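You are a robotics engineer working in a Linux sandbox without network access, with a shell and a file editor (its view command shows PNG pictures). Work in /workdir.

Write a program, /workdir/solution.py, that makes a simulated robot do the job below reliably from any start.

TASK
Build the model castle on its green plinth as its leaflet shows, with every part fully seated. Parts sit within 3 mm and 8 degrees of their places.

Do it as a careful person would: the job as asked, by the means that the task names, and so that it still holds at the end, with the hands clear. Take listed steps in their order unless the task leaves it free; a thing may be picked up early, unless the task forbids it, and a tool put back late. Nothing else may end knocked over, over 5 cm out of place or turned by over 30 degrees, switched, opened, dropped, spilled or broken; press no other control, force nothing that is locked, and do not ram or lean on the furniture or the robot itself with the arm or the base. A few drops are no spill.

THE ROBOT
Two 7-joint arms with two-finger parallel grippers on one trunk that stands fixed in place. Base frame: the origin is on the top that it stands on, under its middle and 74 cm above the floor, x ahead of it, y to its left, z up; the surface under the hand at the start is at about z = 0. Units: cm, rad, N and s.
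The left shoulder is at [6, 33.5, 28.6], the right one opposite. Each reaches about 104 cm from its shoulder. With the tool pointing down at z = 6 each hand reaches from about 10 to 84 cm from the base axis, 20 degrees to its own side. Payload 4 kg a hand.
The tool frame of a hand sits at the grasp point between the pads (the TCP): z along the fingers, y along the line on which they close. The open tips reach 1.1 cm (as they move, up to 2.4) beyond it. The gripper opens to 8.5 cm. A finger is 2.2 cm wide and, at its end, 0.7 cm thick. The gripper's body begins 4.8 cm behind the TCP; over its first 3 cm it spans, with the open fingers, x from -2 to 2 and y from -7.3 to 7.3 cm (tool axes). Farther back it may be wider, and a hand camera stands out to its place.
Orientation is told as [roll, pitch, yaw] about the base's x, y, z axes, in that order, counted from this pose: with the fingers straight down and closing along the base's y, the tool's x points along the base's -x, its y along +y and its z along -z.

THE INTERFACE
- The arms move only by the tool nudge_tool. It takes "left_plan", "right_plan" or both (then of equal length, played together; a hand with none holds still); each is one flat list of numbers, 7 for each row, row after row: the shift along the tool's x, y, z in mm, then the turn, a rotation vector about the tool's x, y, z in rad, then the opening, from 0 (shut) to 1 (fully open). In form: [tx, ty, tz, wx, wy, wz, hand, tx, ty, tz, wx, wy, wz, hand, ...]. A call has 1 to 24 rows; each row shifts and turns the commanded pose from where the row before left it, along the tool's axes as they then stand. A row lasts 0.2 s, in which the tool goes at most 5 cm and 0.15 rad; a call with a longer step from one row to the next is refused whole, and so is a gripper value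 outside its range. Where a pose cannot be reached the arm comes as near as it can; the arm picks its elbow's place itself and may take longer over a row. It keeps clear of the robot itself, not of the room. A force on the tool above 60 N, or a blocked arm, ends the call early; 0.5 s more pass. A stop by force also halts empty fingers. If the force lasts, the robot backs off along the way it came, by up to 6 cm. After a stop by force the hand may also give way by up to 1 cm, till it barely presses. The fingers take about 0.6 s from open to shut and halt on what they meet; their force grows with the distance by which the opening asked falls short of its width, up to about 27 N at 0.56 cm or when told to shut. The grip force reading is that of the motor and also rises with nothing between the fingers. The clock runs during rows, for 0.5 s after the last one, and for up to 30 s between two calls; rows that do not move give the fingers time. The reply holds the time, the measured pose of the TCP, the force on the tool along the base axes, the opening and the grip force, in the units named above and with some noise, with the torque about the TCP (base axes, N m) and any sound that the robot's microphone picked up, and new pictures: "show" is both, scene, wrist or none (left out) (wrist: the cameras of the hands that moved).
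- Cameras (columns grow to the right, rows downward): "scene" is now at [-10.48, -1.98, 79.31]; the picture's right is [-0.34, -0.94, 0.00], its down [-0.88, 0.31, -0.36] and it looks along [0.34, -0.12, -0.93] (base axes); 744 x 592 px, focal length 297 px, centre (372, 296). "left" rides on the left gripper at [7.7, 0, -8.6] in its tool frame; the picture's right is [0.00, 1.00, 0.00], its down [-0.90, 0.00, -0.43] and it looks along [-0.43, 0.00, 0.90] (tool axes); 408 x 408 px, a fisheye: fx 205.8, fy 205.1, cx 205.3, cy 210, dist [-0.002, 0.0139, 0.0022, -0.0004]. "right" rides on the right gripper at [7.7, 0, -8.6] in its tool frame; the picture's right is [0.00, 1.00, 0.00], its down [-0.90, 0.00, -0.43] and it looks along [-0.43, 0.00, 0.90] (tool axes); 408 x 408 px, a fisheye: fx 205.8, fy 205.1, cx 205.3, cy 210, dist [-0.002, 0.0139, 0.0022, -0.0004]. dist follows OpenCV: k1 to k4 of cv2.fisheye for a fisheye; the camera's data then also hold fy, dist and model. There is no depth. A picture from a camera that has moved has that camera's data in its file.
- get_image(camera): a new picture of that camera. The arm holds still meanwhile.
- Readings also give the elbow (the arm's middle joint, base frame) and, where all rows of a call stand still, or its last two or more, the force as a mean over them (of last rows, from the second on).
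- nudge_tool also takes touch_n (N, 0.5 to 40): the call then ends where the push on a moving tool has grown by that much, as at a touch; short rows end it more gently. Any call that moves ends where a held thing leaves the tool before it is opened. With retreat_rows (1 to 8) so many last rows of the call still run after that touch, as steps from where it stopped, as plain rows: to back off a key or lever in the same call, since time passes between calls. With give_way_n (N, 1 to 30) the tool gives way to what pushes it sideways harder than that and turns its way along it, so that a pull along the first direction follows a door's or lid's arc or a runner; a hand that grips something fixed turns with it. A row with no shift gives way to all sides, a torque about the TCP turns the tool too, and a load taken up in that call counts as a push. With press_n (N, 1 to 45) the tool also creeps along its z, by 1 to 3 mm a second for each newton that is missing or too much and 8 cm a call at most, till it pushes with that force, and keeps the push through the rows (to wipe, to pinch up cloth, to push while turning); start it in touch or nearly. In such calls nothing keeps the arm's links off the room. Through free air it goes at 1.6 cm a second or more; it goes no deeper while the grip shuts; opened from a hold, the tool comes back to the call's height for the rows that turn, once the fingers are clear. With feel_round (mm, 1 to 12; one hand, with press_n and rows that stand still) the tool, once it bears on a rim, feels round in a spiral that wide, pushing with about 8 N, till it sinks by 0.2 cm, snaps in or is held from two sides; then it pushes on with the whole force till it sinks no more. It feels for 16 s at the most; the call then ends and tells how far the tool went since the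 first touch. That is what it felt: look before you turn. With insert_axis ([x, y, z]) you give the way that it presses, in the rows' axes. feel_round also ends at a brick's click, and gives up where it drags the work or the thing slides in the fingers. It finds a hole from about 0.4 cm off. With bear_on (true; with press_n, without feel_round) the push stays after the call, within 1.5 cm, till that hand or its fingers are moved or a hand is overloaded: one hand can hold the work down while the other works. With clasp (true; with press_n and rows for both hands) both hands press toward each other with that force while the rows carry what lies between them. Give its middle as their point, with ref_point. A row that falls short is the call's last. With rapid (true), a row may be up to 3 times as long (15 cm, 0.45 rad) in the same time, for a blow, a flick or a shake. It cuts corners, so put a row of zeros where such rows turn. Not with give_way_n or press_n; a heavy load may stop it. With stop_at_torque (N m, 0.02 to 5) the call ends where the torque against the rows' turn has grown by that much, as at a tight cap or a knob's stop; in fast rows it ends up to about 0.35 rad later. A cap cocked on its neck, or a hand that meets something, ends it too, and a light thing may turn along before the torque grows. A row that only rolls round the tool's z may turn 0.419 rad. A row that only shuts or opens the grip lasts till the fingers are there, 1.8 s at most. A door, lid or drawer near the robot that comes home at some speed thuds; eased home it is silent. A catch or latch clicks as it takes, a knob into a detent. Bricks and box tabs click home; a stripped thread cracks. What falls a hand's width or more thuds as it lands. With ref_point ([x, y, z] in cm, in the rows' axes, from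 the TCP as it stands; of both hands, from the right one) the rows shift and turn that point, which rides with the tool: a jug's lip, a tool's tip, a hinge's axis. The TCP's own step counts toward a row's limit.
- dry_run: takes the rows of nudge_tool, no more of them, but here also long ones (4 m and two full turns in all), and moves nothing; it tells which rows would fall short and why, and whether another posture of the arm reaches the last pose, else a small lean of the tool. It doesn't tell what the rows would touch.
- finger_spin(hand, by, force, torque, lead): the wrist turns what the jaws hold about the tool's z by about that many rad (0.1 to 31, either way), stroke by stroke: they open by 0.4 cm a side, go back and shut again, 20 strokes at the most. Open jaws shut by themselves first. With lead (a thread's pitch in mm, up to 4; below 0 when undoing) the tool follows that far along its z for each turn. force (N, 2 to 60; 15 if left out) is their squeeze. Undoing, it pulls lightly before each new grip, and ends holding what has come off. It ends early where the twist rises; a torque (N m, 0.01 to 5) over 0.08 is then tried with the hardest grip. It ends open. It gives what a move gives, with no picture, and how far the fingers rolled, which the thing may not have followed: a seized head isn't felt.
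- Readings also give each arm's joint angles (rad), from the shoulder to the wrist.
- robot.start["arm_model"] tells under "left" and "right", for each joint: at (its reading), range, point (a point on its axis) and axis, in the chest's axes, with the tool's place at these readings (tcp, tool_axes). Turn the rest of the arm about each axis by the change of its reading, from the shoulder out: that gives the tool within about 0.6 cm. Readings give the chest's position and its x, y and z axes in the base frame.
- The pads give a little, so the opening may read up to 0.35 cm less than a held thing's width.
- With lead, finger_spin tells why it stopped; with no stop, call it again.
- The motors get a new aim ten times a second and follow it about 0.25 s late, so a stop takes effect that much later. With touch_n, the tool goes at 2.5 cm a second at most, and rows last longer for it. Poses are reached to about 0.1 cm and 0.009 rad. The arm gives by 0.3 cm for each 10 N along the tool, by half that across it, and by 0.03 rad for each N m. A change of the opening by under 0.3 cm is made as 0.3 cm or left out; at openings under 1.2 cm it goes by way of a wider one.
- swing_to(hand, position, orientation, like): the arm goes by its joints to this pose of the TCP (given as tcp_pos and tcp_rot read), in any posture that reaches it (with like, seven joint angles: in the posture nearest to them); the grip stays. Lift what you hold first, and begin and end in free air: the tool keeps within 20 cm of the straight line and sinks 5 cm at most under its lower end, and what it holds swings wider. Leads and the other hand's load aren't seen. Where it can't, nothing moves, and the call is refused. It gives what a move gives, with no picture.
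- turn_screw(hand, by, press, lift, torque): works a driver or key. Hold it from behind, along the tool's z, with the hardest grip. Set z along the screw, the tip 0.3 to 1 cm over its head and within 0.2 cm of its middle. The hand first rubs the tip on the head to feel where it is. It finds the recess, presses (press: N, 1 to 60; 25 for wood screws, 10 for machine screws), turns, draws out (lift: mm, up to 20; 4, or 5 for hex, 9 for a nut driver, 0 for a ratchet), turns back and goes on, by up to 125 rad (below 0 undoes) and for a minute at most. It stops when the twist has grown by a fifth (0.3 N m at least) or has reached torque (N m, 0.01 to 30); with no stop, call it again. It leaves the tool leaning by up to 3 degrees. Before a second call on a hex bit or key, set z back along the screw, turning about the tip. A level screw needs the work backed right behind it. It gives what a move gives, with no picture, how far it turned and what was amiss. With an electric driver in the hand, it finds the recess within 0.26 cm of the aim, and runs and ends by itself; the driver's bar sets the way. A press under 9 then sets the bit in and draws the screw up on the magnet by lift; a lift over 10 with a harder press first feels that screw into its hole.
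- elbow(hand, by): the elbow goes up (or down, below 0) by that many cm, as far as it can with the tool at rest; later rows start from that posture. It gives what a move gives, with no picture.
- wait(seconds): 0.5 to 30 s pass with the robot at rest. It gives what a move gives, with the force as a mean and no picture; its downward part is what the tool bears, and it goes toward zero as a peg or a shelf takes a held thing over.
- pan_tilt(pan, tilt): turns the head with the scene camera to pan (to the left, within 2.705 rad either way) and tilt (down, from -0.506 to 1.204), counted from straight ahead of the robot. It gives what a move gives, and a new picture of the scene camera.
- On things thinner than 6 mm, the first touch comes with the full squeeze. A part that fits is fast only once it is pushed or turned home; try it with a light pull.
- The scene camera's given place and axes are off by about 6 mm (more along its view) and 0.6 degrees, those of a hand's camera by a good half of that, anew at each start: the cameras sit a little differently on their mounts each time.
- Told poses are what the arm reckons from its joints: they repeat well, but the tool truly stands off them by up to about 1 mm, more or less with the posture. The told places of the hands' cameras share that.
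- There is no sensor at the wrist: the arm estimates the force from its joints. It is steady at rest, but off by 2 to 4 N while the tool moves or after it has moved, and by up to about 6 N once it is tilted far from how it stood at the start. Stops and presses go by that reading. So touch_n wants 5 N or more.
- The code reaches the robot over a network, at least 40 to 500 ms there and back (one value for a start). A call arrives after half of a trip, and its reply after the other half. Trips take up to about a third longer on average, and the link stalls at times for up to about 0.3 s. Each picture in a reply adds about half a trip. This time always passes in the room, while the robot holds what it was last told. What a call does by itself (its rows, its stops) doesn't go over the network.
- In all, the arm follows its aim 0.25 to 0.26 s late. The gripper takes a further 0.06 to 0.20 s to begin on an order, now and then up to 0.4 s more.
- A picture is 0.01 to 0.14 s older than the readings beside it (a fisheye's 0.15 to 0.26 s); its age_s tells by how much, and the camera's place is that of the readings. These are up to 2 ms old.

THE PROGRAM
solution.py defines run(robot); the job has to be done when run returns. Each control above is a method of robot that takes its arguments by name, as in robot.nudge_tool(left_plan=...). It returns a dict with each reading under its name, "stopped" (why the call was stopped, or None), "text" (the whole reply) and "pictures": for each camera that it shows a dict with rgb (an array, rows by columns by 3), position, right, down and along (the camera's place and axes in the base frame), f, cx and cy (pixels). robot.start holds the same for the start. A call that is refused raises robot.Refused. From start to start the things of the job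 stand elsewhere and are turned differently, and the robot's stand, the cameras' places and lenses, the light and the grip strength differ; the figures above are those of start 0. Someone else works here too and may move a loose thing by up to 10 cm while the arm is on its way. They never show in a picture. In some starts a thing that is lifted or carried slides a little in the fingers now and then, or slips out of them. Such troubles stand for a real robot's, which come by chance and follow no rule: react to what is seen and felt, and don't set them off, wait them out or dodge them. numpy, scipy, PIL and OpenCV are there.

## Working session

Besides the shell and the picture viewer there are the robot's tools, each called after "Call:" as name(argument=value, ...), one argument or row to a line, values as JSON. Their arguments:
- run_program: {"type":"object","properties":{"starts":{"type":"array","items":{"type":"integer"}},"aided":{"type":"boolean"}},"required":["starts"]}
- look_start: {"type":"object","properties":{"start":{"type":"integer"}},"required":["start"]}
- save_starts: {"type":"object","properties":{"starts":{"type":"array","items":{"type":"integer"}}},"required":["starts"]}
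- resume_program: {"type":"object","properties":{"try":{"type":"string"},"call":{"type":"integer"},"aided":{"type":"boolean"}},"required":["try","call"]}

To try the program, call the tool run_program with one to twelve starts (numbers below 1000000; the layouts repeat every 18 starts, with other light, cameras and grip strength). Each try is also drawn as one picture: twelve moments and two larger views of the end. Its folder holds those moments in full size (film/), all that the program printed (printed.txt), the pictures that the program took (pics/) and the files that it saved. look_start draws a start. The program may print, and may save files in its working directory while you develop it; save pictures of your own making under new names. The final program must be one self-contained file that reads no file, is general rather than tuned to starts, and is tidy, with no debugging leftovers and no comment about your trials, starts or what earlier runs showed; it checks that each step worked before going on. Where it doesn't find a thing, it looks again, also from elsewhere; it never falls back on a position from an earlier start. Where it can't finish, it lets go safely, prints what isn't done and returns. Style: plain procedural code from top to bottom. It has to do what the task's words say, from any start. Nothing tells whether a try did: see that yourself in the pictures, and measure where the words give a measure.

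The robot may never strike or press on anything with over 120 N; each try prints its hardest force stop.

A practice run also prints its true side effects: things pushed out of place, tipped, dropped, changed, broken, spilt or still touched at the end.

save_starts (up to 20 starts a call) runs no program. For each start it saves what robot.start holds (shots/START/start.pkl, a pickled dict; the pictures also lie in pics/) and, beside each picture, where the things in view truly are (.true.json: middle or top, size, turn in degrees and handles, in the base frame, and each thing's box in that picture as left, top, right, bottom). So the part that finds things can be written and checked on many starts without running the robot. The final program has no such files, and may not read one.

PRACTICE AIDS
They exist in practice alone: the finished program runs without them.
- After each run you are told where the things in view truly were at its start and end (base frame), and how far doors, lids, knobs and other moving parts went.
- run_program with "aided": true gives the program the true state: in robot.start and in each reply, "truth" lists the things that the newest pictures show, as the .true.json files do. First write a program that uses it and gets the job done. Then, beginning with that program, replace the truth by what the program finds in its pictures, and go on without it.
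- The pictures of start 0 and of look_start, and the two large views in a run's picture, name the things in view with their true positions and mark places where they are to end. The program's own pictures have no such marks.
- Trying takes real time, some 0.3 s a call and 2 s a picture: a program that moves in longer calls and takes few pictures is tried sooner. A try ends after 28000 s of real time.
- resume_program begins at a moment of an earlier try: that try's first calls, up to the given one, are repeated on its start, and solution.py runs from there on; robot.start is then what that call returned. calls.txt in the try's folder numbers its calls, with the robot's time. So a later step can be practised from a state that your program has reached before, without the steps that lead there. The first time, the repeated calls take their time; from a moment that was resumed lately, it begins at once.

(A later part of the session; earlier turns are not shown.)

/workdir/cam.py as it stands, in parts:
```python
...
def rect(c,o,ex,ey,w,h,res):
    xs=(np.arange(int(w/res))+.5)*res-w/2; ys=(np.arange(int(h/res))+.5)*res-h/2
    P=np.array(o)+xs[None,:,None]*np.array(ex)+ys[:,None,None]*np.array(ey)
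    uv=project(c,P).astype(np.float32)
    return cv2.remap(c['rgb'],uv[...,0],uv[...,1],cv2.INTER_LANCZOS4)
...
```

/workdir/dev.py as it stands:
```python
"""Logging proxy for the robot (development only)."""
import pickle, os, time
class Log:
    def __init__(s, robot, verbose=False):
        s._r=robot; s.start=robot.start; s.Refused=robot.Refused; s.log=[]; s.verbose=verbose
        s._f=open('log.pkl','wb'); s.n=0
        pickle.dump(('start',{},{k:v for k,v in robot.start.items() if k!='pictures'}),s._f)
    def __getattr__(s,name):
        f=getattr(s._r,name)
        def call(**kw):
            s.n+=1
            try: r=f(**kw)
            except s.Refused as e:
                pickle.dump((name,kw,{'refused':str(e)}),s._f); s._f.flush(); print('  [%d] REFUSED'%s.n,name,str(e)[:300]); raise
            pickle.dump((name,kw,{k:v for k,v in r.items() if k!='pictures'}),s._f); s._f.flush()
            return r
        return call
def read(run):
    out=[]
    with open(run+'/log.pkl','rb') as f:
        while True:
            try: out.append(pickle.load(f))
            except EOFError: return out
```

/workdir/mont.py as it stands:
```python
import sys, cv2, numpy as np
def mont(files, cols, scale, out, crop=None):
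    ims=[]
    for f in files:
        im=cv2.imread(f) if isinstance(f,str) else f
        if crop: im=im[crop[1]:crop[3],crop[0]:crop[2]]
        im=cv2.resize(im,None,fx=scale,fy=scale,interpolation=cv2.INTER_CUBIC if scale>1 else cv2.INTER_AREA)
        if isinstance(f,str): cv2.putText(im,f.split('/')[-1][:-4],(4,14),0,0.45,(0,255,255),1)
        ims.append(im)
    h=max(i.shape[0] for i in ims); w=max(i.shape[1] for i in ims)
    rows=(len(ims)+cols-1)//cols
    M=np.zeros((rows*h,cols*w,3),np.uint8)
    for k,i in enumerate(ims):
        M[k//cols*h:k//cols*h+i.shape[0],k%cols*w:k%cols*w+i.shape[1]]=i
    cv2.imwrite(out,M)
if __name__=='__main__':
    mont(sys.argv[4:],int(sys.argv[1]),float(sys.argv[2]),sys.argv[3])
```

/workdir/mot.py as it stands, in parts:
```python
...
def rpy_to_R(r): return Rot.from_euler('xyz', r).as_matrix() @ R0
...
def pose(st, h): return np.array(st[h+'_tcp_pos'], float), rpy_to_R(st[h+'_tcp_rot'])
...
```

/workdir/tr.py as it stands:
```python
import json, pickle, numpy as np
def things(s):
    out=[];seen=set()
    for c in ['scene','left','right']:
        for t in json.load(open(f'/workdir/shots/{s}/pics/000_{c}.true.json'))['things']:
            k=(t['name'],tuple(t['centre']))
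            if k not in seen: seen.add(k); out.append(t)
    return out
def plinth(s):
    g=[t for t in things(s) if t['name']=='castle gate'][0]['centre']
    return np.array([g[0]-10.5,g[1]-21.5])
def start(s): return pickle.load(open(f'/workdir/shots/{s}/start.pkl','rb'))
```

View /workdir/v/a.png

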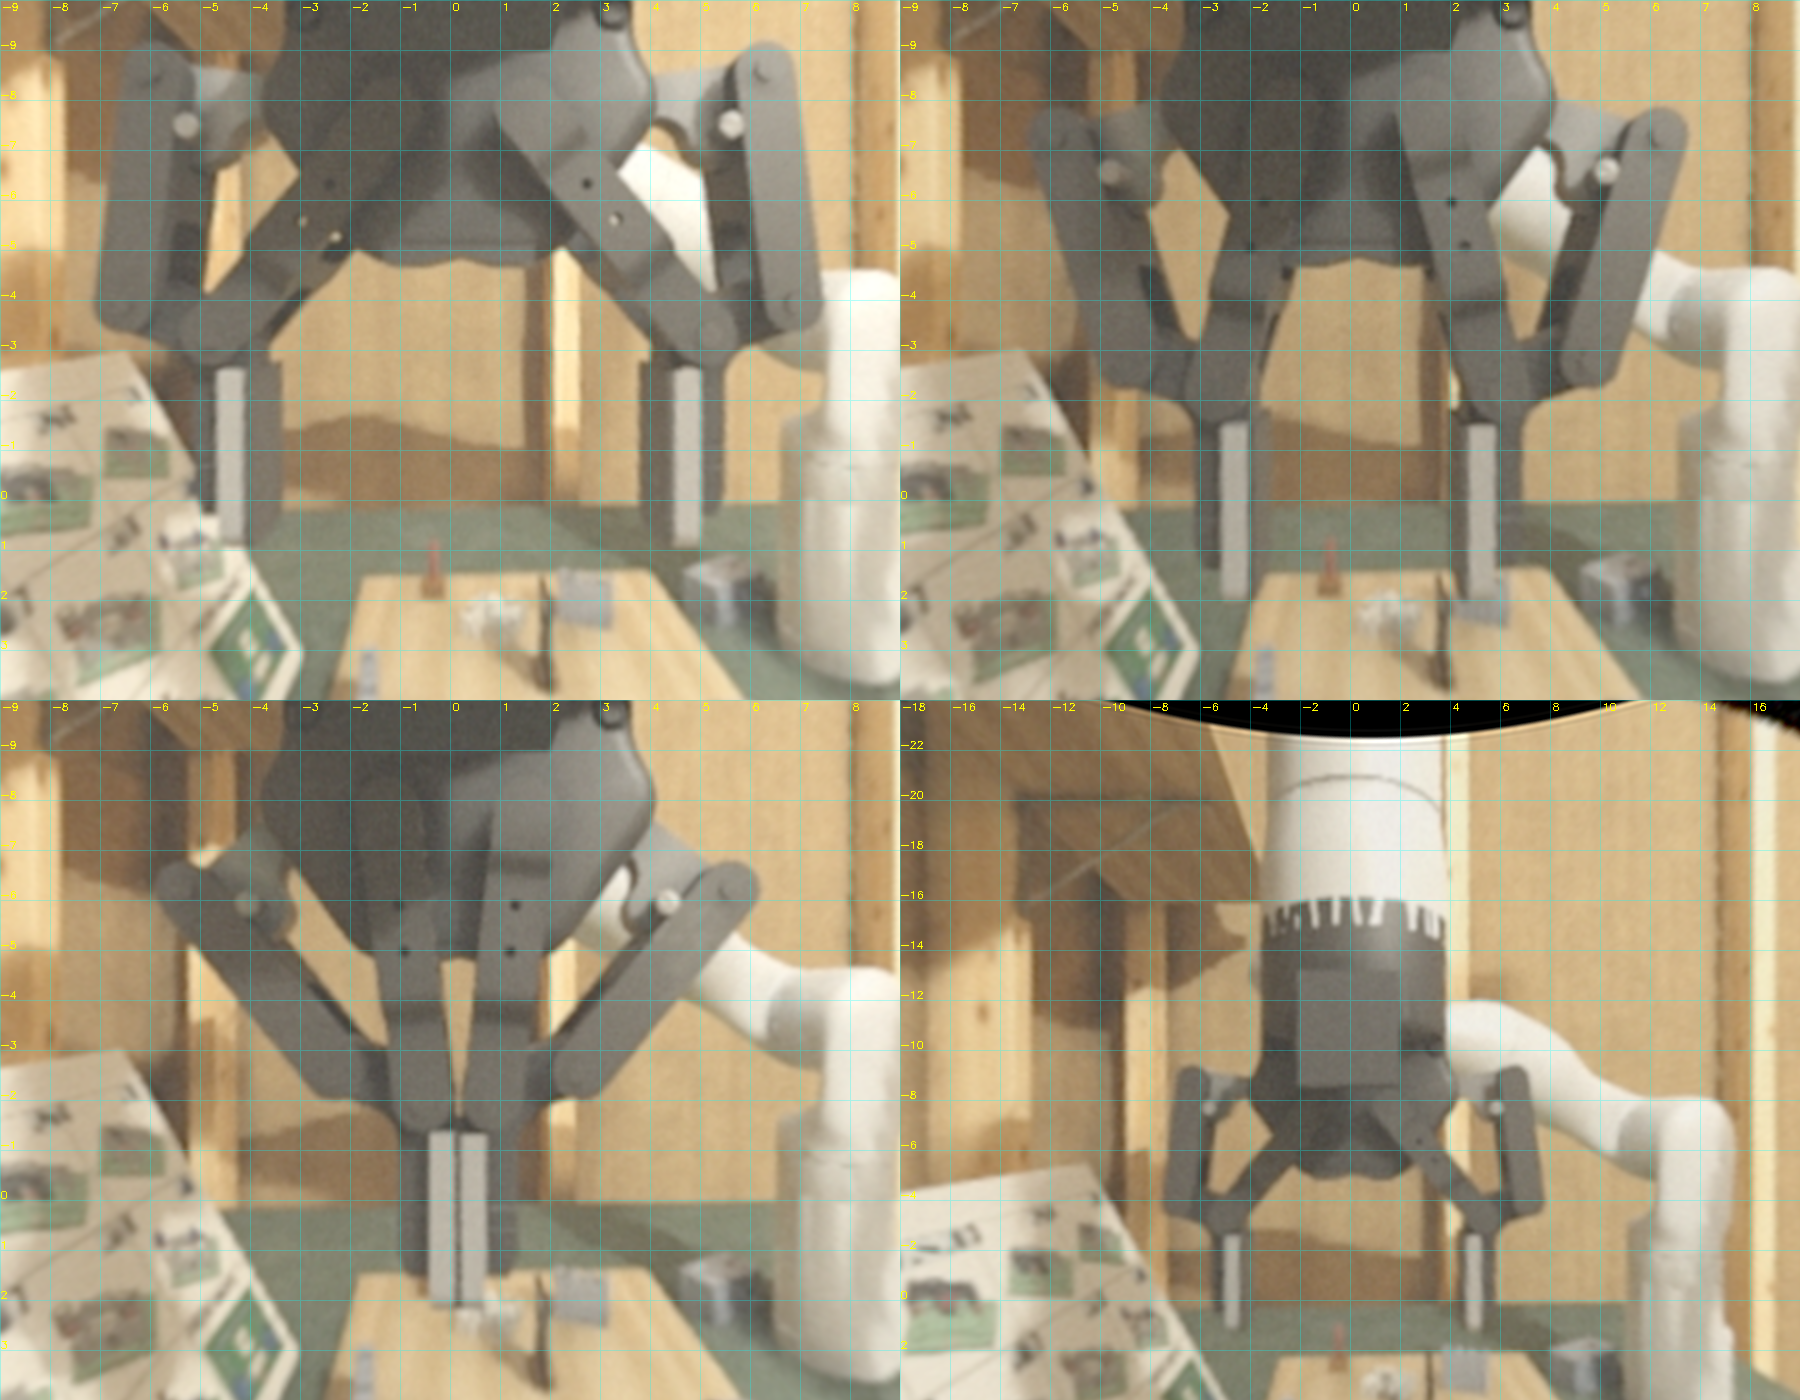

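```bash
cd /workdir; python3 -c "
from dev import read; from mot import *
np.set_printoptions(precision=3,suppress=True)
L=read('runs/006_start10')
h='left'; p,R=pose(L[0][2],h)
for i,(n,kw,r) in enumerate(L):
    if n=='swing_to': p=np.array(kw['position']); R=rpy_to_R(kw['orientation'])
    elif n=='nudge_tool' and h+'_plan' in kw:
        for row in np.reshape(kw[h+'_plan'],(-1,7)):
            p=p+R@row[:3]/10; R=R@Rot.from_rotvec(row[3:6]).as_matrix()
    else: continue
    pm,Rm=pose(r,h); print(i,n,pm-p,Rot.from_matrix(Rm@R.T).as_rotvec())
"
```

```text
4 swing_to [-0.03  0.   -0.02] [ 0.002  0.004 -0.002]
5 nudge_tool [-0.04 -0.01 -0.03] [ 0.002  0.004 -0.004]
6 nudge_tool [0.02 0.02 0.01] [ 0.002  0.004 -0.004]
7 nudge_tool [-0.07  0.02  0.07] [ 0.     0.    -0.003]
8 nudge_tool [0.034 0.068 0.08 ] [ 0.002  0.002 -0.003]
9 nudge_tool [ 0.04  -0.11   0.011] [ 0.002  0.004 -0.004]
10 swing_to [ 0.02  0.03 -0.01] [-0.005 -0.002 -0.002]
11 nudge_tool [ 0.04  0.05 -0.01] [-0.005 -0.002 -0.002]
12 nudge_tool [-0.06  0.04  0.04] [-0.003  0.    -0.004]
13 nudge_tool [-0.04 -0.    0.08] [ 0.002 -0.002 -0.002]
14 nudge_tool [-0.016  0.038 -0.02 ] [0. 0. 0.]
15 nudge_tool [-0.01 -0.03 -0.03] [0. 0. 0.]
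16 swing_to [-0.04 -0.05 -0.05] [-0.002  0.003  0.002]
17 nudge_tool [ 0.03 -0.05  0.01] [-0.002  0.003  0.002]
18 nudge_tool [0.07 0.05 0.02] [-0.002  0.003  0.002]
19 nudge_tool [0.   0.01 0.04] [-0.004  0.002  0.002]
20 nudge_tool [0.004 0.028 0.02 ] [0.001 0.003 0.001]
21 nudge_tool [-0.02 -0.06  0.05] [0. 0. 0.]
22 swing_to [ 0.   -0.03 -0.03] [0.002 0.    0.   ]
23 nudge_tool [-0.   -0.01 -0.03] [ 0.001 -0.002  0.001]
24 nudge_tool [ 0.01  0.01 -0.04] [ 0.001 -0.002  0.004]
25 nudge_tool [ 0.03 -0.02 -0.02] [0.001 0.001 0.003]
26 nudge_tool [ 0.01 -0.    0.01] [-0.001 -0.002  0.003]
27 nudge_tool [ 0.01 -0.01 -0.02] [ 0.001 -0.001 -0.003]
28 swing_to [-0.01 -0.03  0.04] [-0.002 -0.     0.001]
29 swing_to [-0.01  0.02  0.01] [-0.004 -0.002 -0.001]
30 swing_to [ 0.01 -0.02  0.02] [-0.004  0.001 -0.005]
32 swing_to [0.01 0.03 0.  ] [-0.002  0.001 -0.   ]
34 swing_to [-0.03 -0.01 -0.01] [-0.     0.002  0.004]
36 swing_to [ 0.02  0.02 -0.02] [ 0.005  0.001 -0.003]
```

```bash
mkdir -p /workdir/src; cd /workdir; cat > src/00_head.py <<'EOF'
"""Builds the model castle on its plinth, step by step as the leaflet shows.

Lengths are in cm, angles in rad, poses are 4 x 4 matrices in the base frame.
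"""
from types import SimpleNamespace as Record

import cv2
import numpy as np
from scipy.spatial import cKDTree
from scipy.spatial.transform import Rotation

HANDS = ("left", "right")
OTHER = {"left": "right", "right": "left"}
SIDE = {"left": 1, "right": -1}
UP = np.array([0.0, 0.0, 1.0])

S = Record()  # the robot and all that is known about the room


class Trouble(Exception):
    """A step did not go as planned."""


# ---------------------------------------------------------------- poses

def shift(x=0.0, y=0.0, z=0.0):
    pose = np.eye(4)
    pose[:3, 3] = x, y, z
    return pose


def turn(x=0.0, y=0.0, z=0.0):
    pose = np.eye(4)
    pose[:3, :3] = cv2.Rodrigues(np.array([x, y, z], float))[0]
    return pose


def frame(x_axis, y_axis, z_axis, origin):
    pose = np.eye(4)
    pose[:3] = np.array([x_axis, y_axis, z_axis, origin]).T
    return pose


def inv(pose):
    return frame(*pose[:3, :3], -pose[:3, 3] @ pose[:3, :3])


def apply(pose, points):
    return np.asarray(points, float) @ pose[:3, :3].T + pose[:3, 3]


def rotvec(pose):
    return Rotation.from_matrix(pose[:3, :3]).as_rotvec()


def norm(vectors):
    return np.linalg.norm(vectors, axis=-1)


def unit(vectors):
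    return vectors / (norm(vectors)[..., None] + 1e-12)


def wrap(angle, period=2 * np.pi):
    return (angle + period / 2) % period - period / 2


def swing(a, b):
    """The rotation vector of the shortest turn from direction a to direction b."""
    axis = np.cross(a, b)
    if norm(axis) < 1e-6 and a @ b < 0:
        axis = np.cross(a, [0.6, 0.7, 0.4]) * 1e-6
    return unit(axis) * np.arctan2(norm(axis), a @ b)


def turned(pose, vector):
    """The pose turned about its own origin by a rotation vector in base axes."""
    return shift(*pose[:3, 3]) @ turn(*vector) @ shift(*-pose[:3, 3]) @ pose


def pointing_down(position, yaw=0.0):
    return shift(*position) @ turn(z=yaw) @ turn(y=np.pi)


EOF
cat > src/40_arm.py <<'EOF'
# ---------------------------------------------------------------- the arms and what they must miss

FULL_OPENING = 8.5
ARM_RADIUS = 5.0
JOINT_MARGIN = 0.06


def arm_pose(hand, joints):
    """The tool's pose, and a point and the axis of each joint."""
    model, pose = S.arm_model[hand], shift(*S.chest)
    points, axes = [], []
    for axis, point, at, angle in zip(model["axis"], model["point"], model["at"], joints):
        points.append(pose[:3, :3] @ point + pose[:3, 3])
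        axes.append(pose[:3, :3] @ axis)
        step = turn(*axis * (angle - at))
        step[:3, 3] = point - step[:3, :3] @ point
        pose = pose @ step
    return pose @ frame(*model["tool_axes"], model["tcp"]), np.array(points), np.array(axes)


def follow(hand, joints, path):
    """The postures in which the arm follows a path of tool poses; None where it cannot."""
    low, high = S.arm_model[hand]["range"].T
    low, high = np.minimum(low + JOINT_MARGIN, joints - 0.01), np.maximum(high - JOINT_MARGIN, joints + 0.01)
    low[3] = min(0.3, joints[3] - 0.01)
    postures = []
    for goal in path:
        for _ in range(6):
            pose, points, axes = arm_pose(hand, joints)
            spin = cv2.Rodrigues(goal[:3, :3] @ pose[:3, :3].T)[0].ravel()
            error = np.r_[(goal[:3, 3] - pose[:3, 3]) / 30, spin]
            if norm(error) < 0.004:
                break
            rates = np.vstack([np.cross(axes, pose[:3, 3] - points).T / 30, axes.T])
            joints = joints + rates.T @ np.linalg.solve(rates @ rates.T + 1e-3 * np.eye(6), error)
        if norm(error) > 0.01 or (joints < low).any() or (joints > high).any():
            return None
        postures.append(Record(joints=joints, pose=goal, points=points))
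    return postures


def tip_reach(width):
    """How far the finger tips stand beyond the TCP at an opening."""
    return np.sqrt(5.715 ** 2 - (width / 2 - 0.49) ** 2) - 3.25


def hand_boxes(width, wider=None):
    """The hand as boxes (x, y and z ranges, tool frame); the fingers sweep from width to wider."""
    wider = wider or width
    near, far, tip, short = width / 2, wider / 2, tip_reach(width), tip_reach(wider)
    finger = [[(-1.1, 1.1), (near, far + 0.7), (short - 3.75, tip)],
              [(-0.8, 0.8), (near + 0.7, far + 1.35), (short - 3.75, tip - 0.55)],
              [(-1.5, 1.5), (near + 0.1, far + 3.1), (-4.8, tip - 3.95)],
              [(-1.0, 1.0), (near + 1.0, min(far + 5.0, 7.3)), (-4.8, tip - 5.7)]]
    mirrored = [[x, (-y[1], -y[0]), z] for x, y, z in finger]
    body = [[(-2.0, 2.0), (-6.2 - far / 4, 6.2 + far / 4), (-9.3, -4.8)],
            [(-3.8, 3.8), (-4.0, 4.0), (-20.0, -7.5)],
            [(3.8, 10.0), (-2.2, 2.2), (-13.5, -7.5)]]
    return np.array(finger + mirrored + body)


def box_points(boxes, step):
    """Points on the faces of boxes."""
    points = []
    for box in boxes:
        grid = np.stack(np.meshgrid(*[np.linspace(a, b, int((b - a) / step) + 2) for a, b in box]), -1)
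        grid = grid.reshape(-1, 3)
        points.append(grid[((grid == box[:, 0]) | (grid == box[:, 1])).any(1)])
    return np.vstack(points)


def box_gap(boxes, pose, points):
    """The least distance from the points to boxes that ride with a pose; below 0 inside."""
    local = apply(inv(pose), points)
    local = local[((local > boxes[:, :, 0].min(0) - 3) & (local < boxes[:, :, 1].max(0) + 3)).all(1)]
    if not len(local):
        return 3.0
    out = np.maximum(boxes[:, None, :, 0] - local, local - boxes[:, None, :, 1])
    return (norm(np.maximum(out, 0)) + np.minimum(out.max(2), 0)).min()


def ground(points):
    """The height of the table or the board under points."""
    local = apply(inv(S.plinth), points)
    return np.where((abs(local[..., :2] - BOARD_MIDDLE) < BOARD_SIZE / 2).all(-1), BOARD_TOP, 0.0)


def ground_gap(boxes, pose):
    corners = apply(pose, boxes[:, [0, 1, 2], CORNERS].reshape(-1, 3))
    return (corners[:, 2] - ground(corners)).min()


CORNERS = np.array([(x, y, z) for x in (0, 1) for y in (0, 1) for z in (0, 1)])


def link_balls(points, pose):
    """Middles of the balls that stand for upper arm, forearm and wrist."""
    ends = [points[1], points[3], points[5], apply(pose, [0, 0, -19])]
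    return np.vstack([np.linspace(a, b, n)[1:] for a, b, n in zip(ends, ends[1:], (12, 9, 4))])


def arm_points(hand, posture=None, width=None):
    """Points on an arm, its hand and what that holds."""
    if posture is None:
        posture = Record(pose=tool(hand), points=arm_pose(hand, joints_of(hand))[1])
    around = unit(np.vstack([CORNERS - 0.5, np.eye(3), -np.eye(3)])) * ARM_RADIUS
    links = (link_balls(posture.points, posture.pose)[:, None] + around).reshape(-1, 3)
    points = [links, apply(posture.pose, box_points(hand_boxes(opening(hand) if width is None else width), 0.7))]
    if S.held[hand]:
        points.append(apply(posture.pose @ S.held[hand].in_hand, S.held[hand].shape.skin))
    return np.vstack(points)


def robot_points():
    """Points on the trunk and on the columns under the shoulders."""
    angles = np.linspace(0, 2 * np.pi, 30, endpoint=False)
    ring = np.c_[np.cos(angles), np.sin(angles), 0 * angles]
    points = [ring * 4.8 + (6, y, z) for y in (-33, 33) for z in np.arange(0, 35, 1.0)]
    points += [ring * 4.6 + (0, 0, z) for z in np.arange(0, 6, 1.0)]
    points += [ring * 2.2 + (-z / 6, 0, z) for z in np.arange(6, 80, 2.0)]
    return np.vstack(points + [box_points(np.array([[(-12, 8.5), (-2.6, 2.6), (5, 10.5)]]), 1.0)])


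def room_points(without=()):
    """Points on everything that stands on the table."""
    parts = [apply(p.pose, p.shape.skin) for p in S.parts
             if p.pose is not None and not any(p is q for q in (*without, *S.held.values()))]
    return np.vstack([S.robot_points, apply(S.plinth, FURNITURE), apply(S.leaflet, LEAFLET.skin), *parts])


def wall_gap(points):
    """How far points stay inside the table's right and far edges, where the room's walls rise."""
    local = apply(inv(S.plinth), points)
    return min(TABLE_SIZE[0] / 2 - local[:, 0].max(), TABLE_SIZE[1] / 2 - local[:, 1].max())


def links_clear(postures, tree):
    balls = np.vstack([link_balls(p.points, p.pose) for p in postures])
    own_shoulder = norm(balls - postures[0].points[1]) < 13
    gap = min(tree.query(balls[~own_shoulder])[0].min(), wall_gap(balls), balls[:, 2].min() - 2)
    return gap > ARM_RADIUS + 0.5


def load_boxes(hand):
    """What a hand holds as a box in that thing's frame, and that frame in the tool's."""
    held = S.held[hand]
    return (held.shape.bounds[None], held.in_hand) if held else None


def path_clear(postures, boxes, load, points, tree, margin):
    """Whether arm, hand and load keep a margin, which tapers to what the path's ends have."""
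    def gap(pose):
        gaps = [box_gap(boxes, pose, points), ground_gap(boxes, pose), wall_gap(apply(pose, [(10, 0, -10)])) - 2]
        if load:
            gaps += [box_gap(load[0], pose @ load[1], points), ground_gap(load[0], pose @ load[1])]
        return min(gaps)

    if not links_clear(postures[1:], tree):
        return False
    poses = [p.pose for p in postures]
    start = min(gap(poses[0]), margin) - 0.05
    for k, (a, b) in enumerate(zip(poses, poses[1:])):
        need = start if k < 2 else margin
        if min(gap(b), gap(shift(*(a[:3, 3] - b[:3, 3]) / 2) @ b)) < need:
            return False
    return True


# ---------------------------------------------------------------- moving

def line(start, goal, extra_turns=0, step=4.0):
    """Poses along a straight move; the roll about the tool's z may go the long way round."""
    lean = swing(start[:3, 2], goal[:3, 2])
    rest = inv(turn(*lean) @ start) @ goal
    roll = np.arctan2(rest[1, 0], rest[0, 0]) + 2 * np.pi * extra_turns
    way = goal[:3, 3] - start[:3, 3]
    count = max(1, int(np.ceil(max(norm(way) / step, np.hypot(norm(lean), roll) / 0.145))))
    return [shift(*way * s) @ turned(start, lean * s) @ turn(z=roll * s) for s in np.arange(1, count + 1) / count]


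def upright(pose, position):
    """The tool set straight down at a position, with the roll that it has in a pose."""
    return shift(*position - pose[:3, 3]) @ turned(pose, swing(pose[:3, 2], -UP))


def routes(hand, start, goal):
    """Ways from one pose in free air to another, the plain ones first."""
    a, b = start[:3, 3], goal[:3, 3]
    hub = np.array([36.0, SIDE[hand] * 15.0, 28.0])
    over = [[p + UP * max(z - p[2], 0) for p in (a, b)] for z in (20, 27, 35)]
    plans = [([], [])]
    plans += [([shift(*p - a) @ start], [shift(*q - b) @ goal]) for p, q in over]
    plans += [([upright(start, hub)], [upright(goal, hub)])]
    plans += [([shift(*p - a) @ start, upright(start, hub)], [upright(goal, hub), shift(*q - b) @ goal])
              for p, q in over]
    for before, after in plans:
        stops = [start, *before, *after, goal]
        for extra in (0, 1, -1):
            path = []
            for k, (p, q) in enumerate(zip(stops, stops[1:])):
                if not np.allclose(p, q) or k == len(before):
                    path += line(p, q, extra if k == len(before) else 0)
            yield path


def find_route(hand, goal, then=(), points=None, width=None, margin=1.5):
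    """A clear path to the goal from which the arm can go on through the poses of then."""
    points = np.vstack([room_points(), arm_points(OTHER[hand])]) if points is None else points
    tree, start = cKDTree(points), S.command[hand]
    boxes = hand_boxes(*sorted([opening(hand), opening(hand) if width is None else width]))
    now = Record(pose=start, points=arm_pose(hand, joints_of(hand))[1])
    for path in routes(hand, start, goal):
        postures = follow(hand, joints_of(hand), [*path, *then])
        if postures and path_clear([now, *postures[:len(path)]], boxes, load_boxes(hand), points, tree, margin):
            return path
    return None


def tool(hand):
    """The measured pose of a tool."""
    pose = shift(*S.reading[hand + "_tcp_pos"])
    pose[:3, :3] = Rotation.from_euler("xyz", S.reading[hand + "_tcp_rot"]).as_matrix()
    return pose @ turn(y=np.pi)


def joints_of(hand):
    return np.array(S.reading[hand + "_joint angles"], float)


def opening(hand):
    return min(S.reading[hand + "_grip_width"], FULL_OPENING)


def play(hand, path, width=None, **options):
    """Sends a path as rows; returns False if the robot ended it early."""
    if width is not None:
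        S.grip[hand] = float(np.clip(width / FULL_OPENING, 0, 1))
    for first in range(0, len(path), 24):
        rows = []
        for pose in path[first:first + 24]:
            step = inv(S.command[hand]) @ pose
            rows += [*step[:3, 3] * 10, *rotvec(step), S.grip[hand]]
            S.command[hand] = pose
        S.reading = S.robot.nudge_tool(**{hand + "_plan": [round(float(v), 6) for v in rows]}, **options)
        if S.reading["stopped"] or "out of reach" in S.reading["text"]:
            S.command[hand] = tool(hand)
            return False
    return True


def move(hand, goal, width=None, step=4.0):
    """A straight move that is expected to meet nothing."""
    if not play(hand, line(S.command[hand], goal, step=step), width):
        raise Trouble(f"the {hand} hand did not get there: {S.reading['stopped'] or 'out of reach'}")


def travel(hand, goal, then=(), width=None, margin=1.5):
    """Goes to a pose in free air, round whatever is in the way."""
    path = find_route(hand, goal, then, width=width, margin=margin)
    if path is None:
        raise Trouble(f"no clear way for the {hand} hand")
    if not play(hand, path, width):
        raise Trouble(f"the {hand} hand did not get there: {S.reading['stopped'] or 'out of reach'}")


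def set_fingers(hand, width):
    play(hand, [S.command[hand]], width)


EOF
cat > build.py <<'EOF'
import glob,sys
def source(skip=()):
    return ''.join(open(f).read() for f in sorted(glob.glob('/workdir/src/*.py')) if not any(s in f for s in skip))
def load(g,skip=()):
    for f in sorted(glob.glob('/workdir/src/*.py')):
        if not any(s in f for s in skip): exec(compile(open(f).read(),f,'exec'),g)
if __name__=='__main__':
    open('/workdir/solution.py','w').write(source().rstrip()+'\n')
EOF
cat > src/10_shapes.py <<'EOF'
BOARD_MIDDLE, BOARD_SIZE, BOARD_TOP = np.array([0.0, 3.0]), np.array([75.0, 31.0]), 0.9
TABLE_SIZE = np.array([122.0, 84.0])
EOF
cat > devinit.py <<'EOF'
from tr import things as _things, plinth as _plinth
def dev_start(robot, s):
    S.robot=robot; S.reading=robot.start
    S.arm_model={h:{k:np.array(v) for k,v in robot.start['arm_model'][h].items()} for h in HANDS}
    S.chest=np.array(robot.start['chest position'])
    S.command={h:tool(h) for h in HANDS}; S.grip={h:1. for h in HANDS}; S.held={h:None for h in HANDS}
    p=_plinth(s); S.plinth=shift(p[0],p[1],2.4)@turn(z=-np.pi/2)
    S.robot_points=robot_points()
    S.parts=[]
    global FURNITURE, LEAFLET
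    FURNITURE=box_points(np.array([[(-11.5,11.5),(-7.5,7.5),(-1.5,.6)]]),1.)
    S.leaflet=S.plinth@shift(0,20.5,-2.4)@turn(x=-0.468)
    LEAFLET=Record(skin=box_points(np.array([[(-27,27),(0,.5),(0,29.7)]]),1.5))
    for t in _things(s):
        if t['name'] in('castle leaflet','castle plinth','castle parts board'): continue
        sz=np.array(t['size'])/2
        if t['tilt']==90: sz=sz[[0,2,1]]
        b=np.c_[-sz,sz]
        S.parts.append(Record(name=t['name'],pose=shift(*t['centre'])@turn(z=np.radians(t['yaw'])),shape=Record(skin=box_points(b[None],.5),bounds=b)))
def cam_at(target,R,dist,up):
    a=np.arctan2(-0.431,0.9024)+up
    T=R.copy(); T[:3,3]=np.array(target,float)-R[:3,:3]@(np.array([np.sin(a),0,np.cos(a)])*dist+[7.7,0,-8.6]); return T
EOF
cat > solution.py <<'EOF'
import sys, os, json
sys.path.insert(0, '/workdir')
import build; build.load(globals()); exec(open('/workdir/devinit.py').read())
from dev import Log
np.set_printoptions(precision=2,suppress=True,linewidth=200)
def run(robot):
    robot=Log(robot); dev_start(robot,10)
    h,o='right','left'
    Pc=np.array([40,5,30.])
    RB=frame([0,0,1],[-1,0,0],[0,-1,0],[0,0,0])
    def pB(d,up=6.5): return shift(*Pc)@RB@shift(-up,0,8.6-d)
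    away=shift(0,28,8)@pB(10)
    travel(o,away)
    for i,w,ztip,yaw,d in [(3,1.6,5.2,-90,10),(5,6.2,0.8,-180,8.5),(10,5,3.6,-90,8.5),(8,4.8,1.15,-90,8.5)]:
        t=S.parts[i]; print('=====',t.name)
        c=t.pose[:3,3]; yaw=np.radians(yaw)
        travel(h,pointing_down([c[0],c[1],14],yaw),width=w+1.5)
        robot.get_image(camera=h)
        G=pointing_down([c[0],c[1],ztip+tip_reach(w)],yaw)
        move(h,G); set_fingers(h,0); print('grip',opening(h))
        t.in_hand=inv(G)@t.pose; S.held[h]=t
        move(h,shift(z=12)@G); robot.get_image(camera=h)
        off=G[2,3]-c[2]
        def show(y,tl=0): return shift(*Pc-[0,1.5*(tl>1),0])@turn(x=tl)@pointing_down([0,0,off],y)
        travel(h,show(-np.pi)); move(o,pB(d)); robot.get_image(camera=o)
        for y in (-np.pi*.75,-np.pi/2)+((-np.pi/4,0) if i==5 else ()):
            if i==5 and y==-np.pi/2: pass
            move(h,show(y)); robot.get_image(camera=o)
        move(o,shift(0,8,0)@pB(d))
        move(h,show(-np.pi)); move(h,show(-np.pi*1.5)); move(o,pB(d))
        for tl in (0.8,1.5):
            move(h,show(-np.pi*1.5,tl)); robot.get_image(camera=o)
        move(o,away)
        travel(h,shift(z=12)@G); move(h,shift(z=1)@G); move(h,G,step=.3)
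        set_fingers(h,w+1.5); S.held[h]=None
        move(h,shift(z=12)@G)
EOF
```

```text
(no output)
```

Call:
run_program(
  starts=[10],
  aided=true,
)

```text
start 10: the program crashed; ended at 51 s after 29 calls; force stops 0; side effects: none; picture: runs/008_start10/film.png
truly, at the start (base frame, cm): long castle wall middle [45.0, -17.4, 3.2], turned -84.0 degrees; short castle wall middle [27.4, -36.5, 3.2], turned 157.0 degrees; short castle wall middle [18.6, -12.8, 3.2], turned 123.0 degrees; castle gate middle [41.0, 13.0, 4.2], turned -90.0 degrees; portcullis middle [32.5, -28.5, 4.6], turned -90.0 degrees; gatehouse top middle [51.8, 13.4, 1.3], turned -90.0 degrees; grey tower foot middle [16.0, 29.6, 2.6], turned -65.0 degrees; white turret middle [50.3, 24.5, 2.8], turned 56.0 degrees; blue turret roof middle [20.5, 22.1, 3.0], turned -4.0 degrees; grey tower foot middle [34.2, 7.2, 3.1], turned -172.0 degrees; white turret middle [18.4, 12.3, 3.1], turned -2.0 degrees; blue turret roof middle [16.9, -0.5, 2.8], turned 27.0 degrees; castle keep middle [12.4, -40.2, 2.0], turned -150.0 degrees; keep battlement middle [35.9, -36.2, 2.3], turned 151.0 degrees; red flag middle [41.5, -43.5, 3.5], turned -90.0 degrees; castle leaflet middle [62.9, -12.8, 13.3], turned -92.0 degrees
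truly, at the end (base frame, cm): long castle wall middle [45.0, -17.4, 3.2], turned -84.0 degrees; short castle wall middle [27.4, -36.5, 3.2], turned 157.0 degrees; short castle wall middle [18.6, -12.8, 3.2], turned 123.0 degrees; castle gate middle [40.9, 13.1, 4.2], turned -90.0 degrees; portcullis middle [32.5, -28.5, 4.6], turned -90.0 degrees; gatehouse top middle [51.8, 13.4, 1.3], turned -90.0 degrees; grey tower foot middle [16.0, 29.6, 2.6], turned -65.0 degrees; white turret middle [50.3, 24.5, 2.8], turned 56.0 degrees; blue turret roof middle [20.5, 22.1, 3.0], turned -4.0 degrees; grey tower foot middle [34.2, 7.2, 3.1], turned -172.0 degrees; white turret middle [18.4, 12.3, 3.1], turned -2.0 degrees; blue turret roof middle [16.9, -0.5, 2.8], turned 27.0 degrees; castle keep middle [12.4, -40.2, 2.0], turned -150.0 degrees; keep battlement middle [35.9, -36.2, 2.3], turned 151.0 degrees; castle parts board middle [33.5, -8.5, 1.2], turned -90.0 degrees; castle plinth middle [30.5, -8.5, 2.0], turned -90.0 degrees
===== castle gate
grip 1.6
===== gatehouse top
Traceback (most recent call last):
  File "solution.py", line 17, in run
    travel(h,pointing_down([c[0],c[1],14],yaw),width=w+1.5)
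    ~~~~~~^^^^^^^^^^^^^^^^^^^^^^^^^^^^^^^^^^^^^^^^^^^^^^^^^
  File "/workdir/src/40_arm.py", line 261, in travel
    raise Trouble(f"no clear way for the {hand} hand")
<run_path>.Trouble: no clear way for the right hand
```

```bash
cd /workdir; sed -i 's/\[(3,1.6,5.2,-90,10),(5,6.2,0.8,-180,8.5)/[(5,6.2,0.8,0,8.5)/' solution.py; sed -i 's/shift(0,20.5,-2.4)/shift(0,22.5,-2.4)/' devinit.py; sed -i 's/        t.in_hand=inv(G)@t.pose; S.held\[h\]=t/        t.in_hand=inv(G)@t.pose; S.held[h]=t; last=i==8/; s/        move(o,away)/        if i==5: move(o,shift(0,8,0)@pB(d))\n        move(o,away)/' solution.py
```

```text
(no output)
```

Call:
run_program(
  starts=[10],
  aided=true,
)

```text
start 10: the program ran to its end; ended at 157 s after 90 calls; force stops 0; side effects: none; picture: runs/009_start10/film.png
truly, at the start (base frame, cm): long castle wall middle [45.0, -17.4, 3.2], turned -84.0 degrees; short castle wall middle [27.4, -36.5, 3.2], turned 157.0 degrees; short castle wall middle [18.6, -12.8, 3.2], turned 123.0 degrees; castle gate middle [41.0, 13.0, 4.2], turned -90.0 degrees; portcullis middle [32.5, -28.5, 4.6], turned -90.0 degrees; gatehouse top middle [51.8, 13.4, 1.3], turned -90.0 degrees; grey tower foot middle [16.0, 29.6, 2.6], turned -65.0 degrees; white turret middle [50.3, 24.5, 2.8], turned 56.0 degrees; blue turret roof middle [20.5, 22.1, 3.0], turned -4.0 degrees; grey tower foot middle [34.2, 7.2, 3.1], turned -172.0 degrees; white turret middle [18.4, 12.3, 3.1], turned -2.0 degrees; blue turret roof middle [16.9, -0.5, 2.8], turned 27.0 degrees; castle keep middle [12.4, -40.2, 2.0], turned -150.0 degrees; keep battlement middle [35.9, -36.2, 2.3], turned 151.0 degrees; red flag middle [41.5, -43.5, 3.5], turned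 -90.0 degrees; castle leaflet middle [62.9, -12.8, 13.3], turned -92.0 degrees
truly, at the end (base frame, cm): long castle wall middle [45.0, -17.4, 3.2], turned -84.0 degrees; short castle wall middle [27.4, -36.5, 3.2], turned 157.0 degrees; short castle wall middle [18.6, -12.8, 3.2], turned 123.0 degrees; castle gate middle [41.0, 13.0, 4.2], turned -90.0 degrees; portcullis middle [32.5, -28.5, 4.6], turned -90.0 degrees; gatehouse top middle [51.7, 13.5, 1.3], turned -90.0 degrees; grey tower foot middle [16.0, 29.6, 2.6], turned -65.0 degrees; white turret middle [50.3, 24.5, 2.8], turned 56.0 degrees; blue turret roof middle [20.4, 22.2, 3.0], turned -14.0 degrees; grey tower foot middle [34.2, 7.2, 3.1], turned -172.0 degrees; white turret middle [18.3, 12.3, 3.1], turned -7.0 degrees; blue turret roof middle [16.9, -0.5, 2.8], turned 27.0 degrees; castle keep middle [12.4, -40.2, 2.0], turned -150.0 degrees; keep battlement middle [35.9, -36.2, 2.3], turned 151.0 degrees; red flag middle [41.5, -43.5, 3.5], turned -90.0 degrees; castle plinth middle [30.5, -8.5, 2.0], turned -90.0 degrees
===== gatehouse top
grip 6.19
===== white turret
grip 5.02
===== blue turret roof
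grip 4.75
```

```bash
cd /workdir
python3 -c "
from mont import mont
import glob,cv2,numpy as np
fs=sorted(glob.glob('runs/008_start10/pics/*.png'))[3:]+sorted(glob.glob('runs/009_start10/pics/*.png'))[3:]
print(len(fs))
ims=[]
for f in fs:
    im=cv2.imread(f)[0:260,74:334]; im=(255*(im/255.)**.75).astype(np.uint8); im=cv2.resize(im,None,fx=1.2,fy=1.2,interpolation=cv2.INTER_CUBIC); cv2.putText(im,f.split('/')[-1][:-4],(4,14),0,0.45,(0,255,255),1); ims.append(im)
mont(ims,6,1,'v/a.png')"
```

```text
30
```

View /workdir/v/a.png

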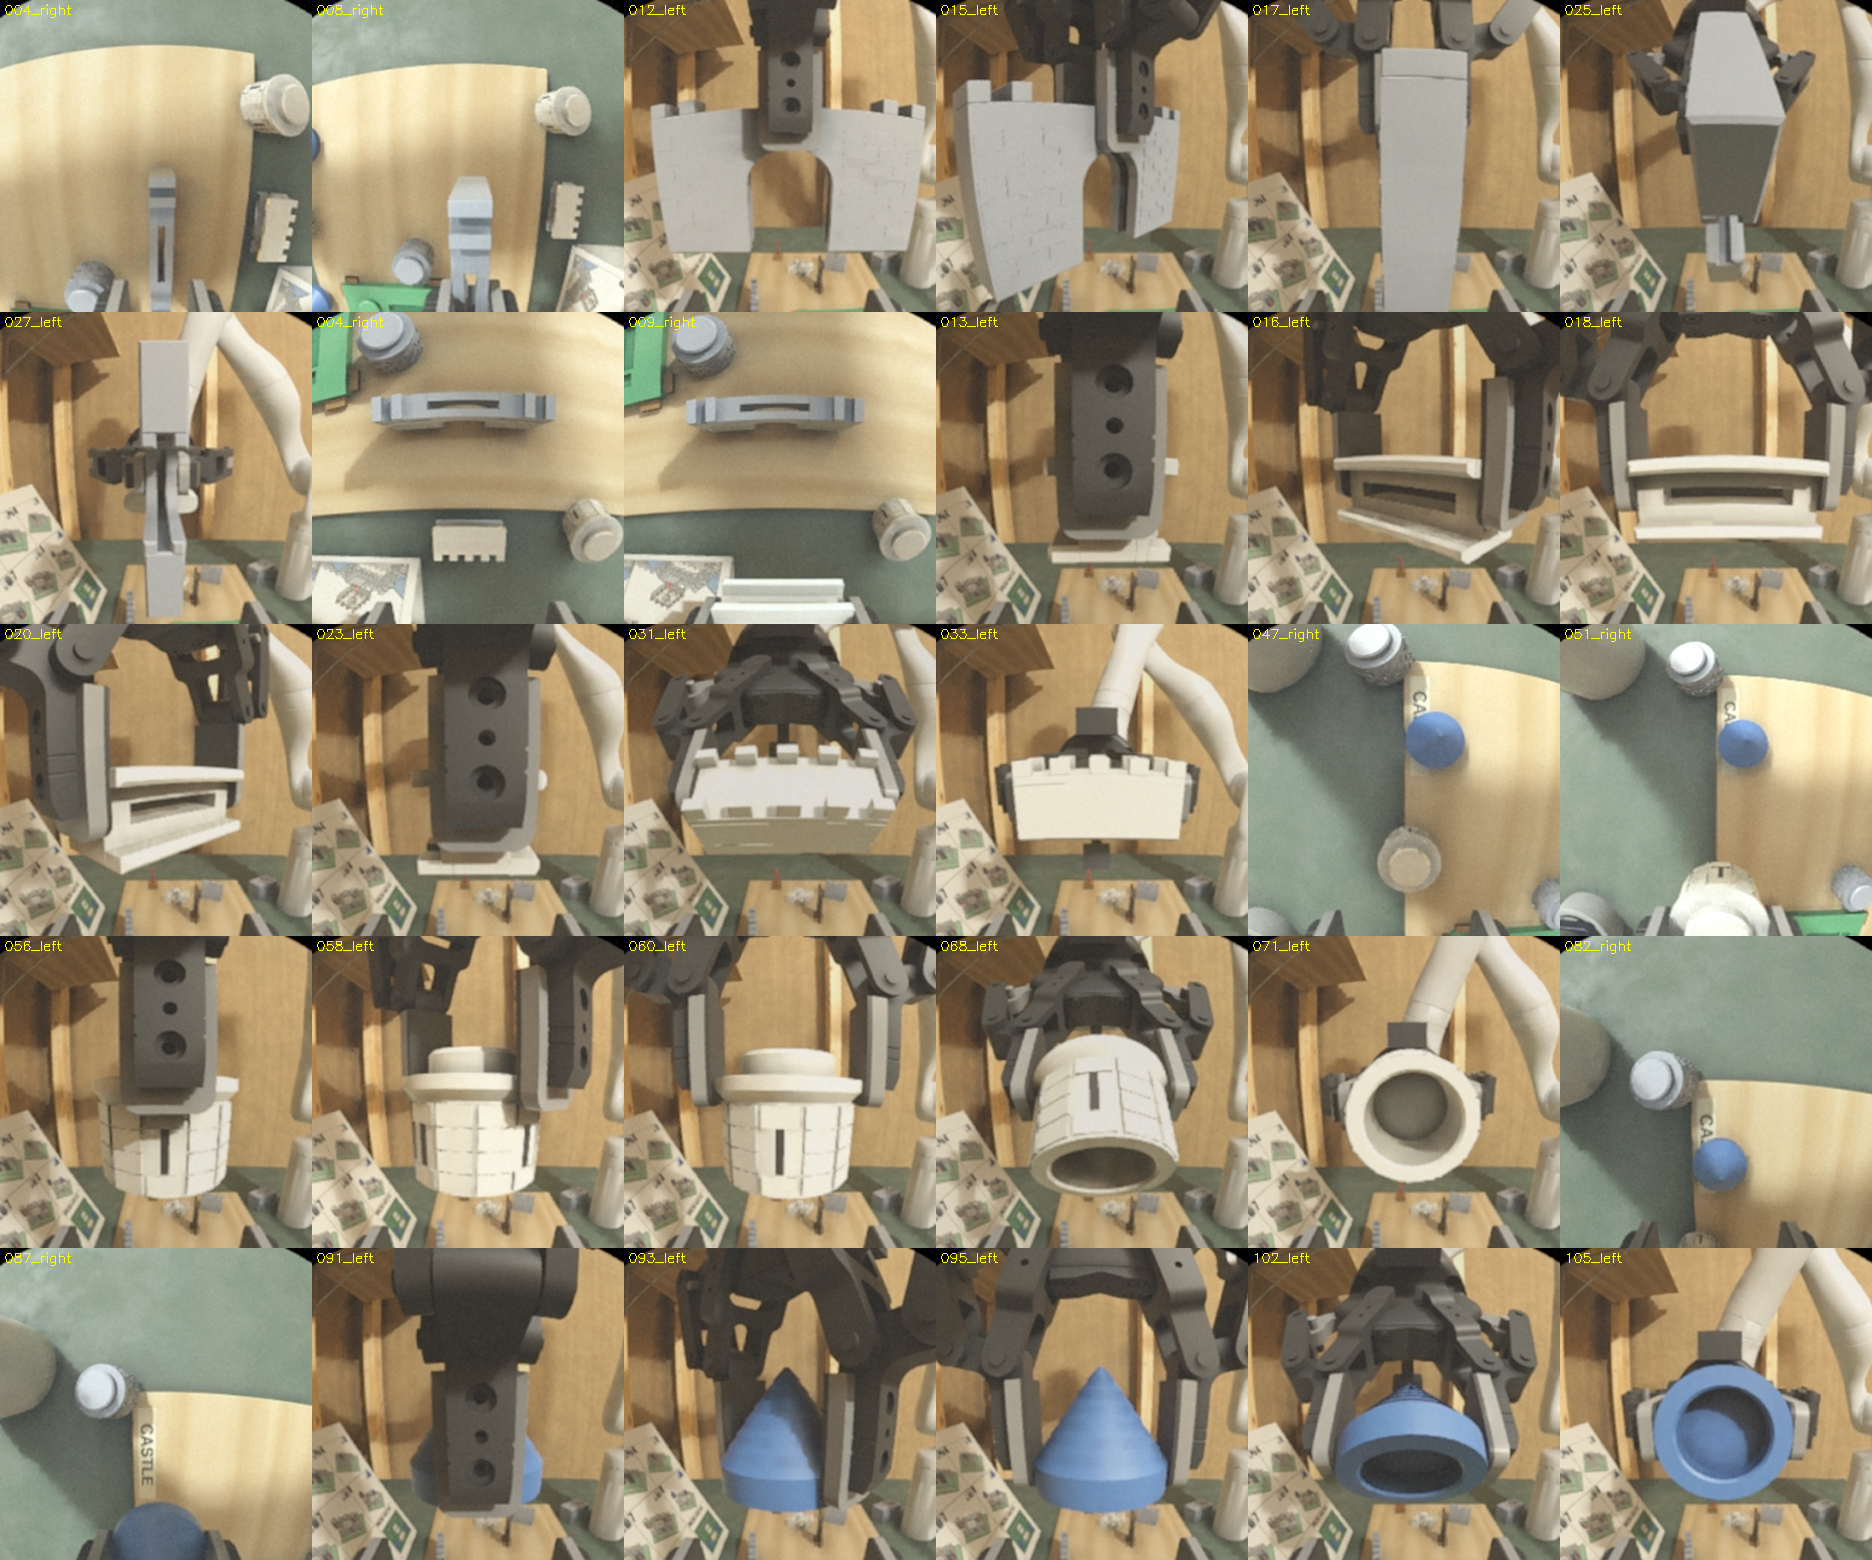

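```bash
cd /workdir; cat > meas.py <<'EOF'
from cam import *; from mont import mont
def view(f,centre,depth,w,h,res=0.02):
    c=load(f); c['rgb']=(255*(c['rgb']/255.)**0.7).astype(np.uint8)
    s=np.sign(c['along'][1]); o=np.array(centre,float); o[1]-=s*depth
    return grid(rect(c,o,[s,0,0],[0,0,-1],w,h,res),w,h,res,1)[:,:,::-1]
A='runs/004_start4/pics/';B='runs/008_start10/pics/';C='runs/009_start10/pics/'
if __name__=='__main__':
  P=[40,7,30]; Q=[40,5,30]
  r1=np.hstack([view(A+'012_left.png',P,.6,6,6),view(A+'044_left.png',P,.6,18,6),view(A+'135_left.png',P,2.3,6,6),view(A+'139_left.png',[40,8.5,30],1.35,6,6)])
  r2=np.hstack([view(A+'073_left.png',P,.2,6,9),view(A+'102_left.png',P,2,6,9),view(B+'012_left.png',Q,.8,12,9),view(A+'157_left.png',P,0,4,9),view(C+'033_left.png',[40,3.5,30],1.3,8,9)])
  r3=np.hstack([view(A+'241_right.png',[40,13,30],0,6,6),view(C+'060_left.png',Q,0,6,6),view(C+'095_left.png',Q,0,6,6),view(C+'018_left.png',Q,.5,8,6),view(A+'017_left.png',P,2.55,4,6),view(A+'111_left.png',[40,8.5,30],4.1,6,6)])
  r4=np.hstack([view(A+'246_right.png',[40,11.5,30],2.2,6,6),view(C+'071_left.png',[40,3.5,30],2.2,6,6),view(C+'105_left.png',[40,3.5,30],2.1,6,6),view(B+'027_left.png',[40,3.5,30],3.3,4,6),view(A+'078_left.png',[40,7,28],2.1,4,6),view(A+'049_left.png',[40,7,30],8.55,4,6),view(C+'013_left.png',Q,3.1,6,6)])
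  cv2.imwrite('v/a.png',np.vstack([r1,r2,r3,r4]))
EOF
python3 meas.py
```

```text
(no output)
```

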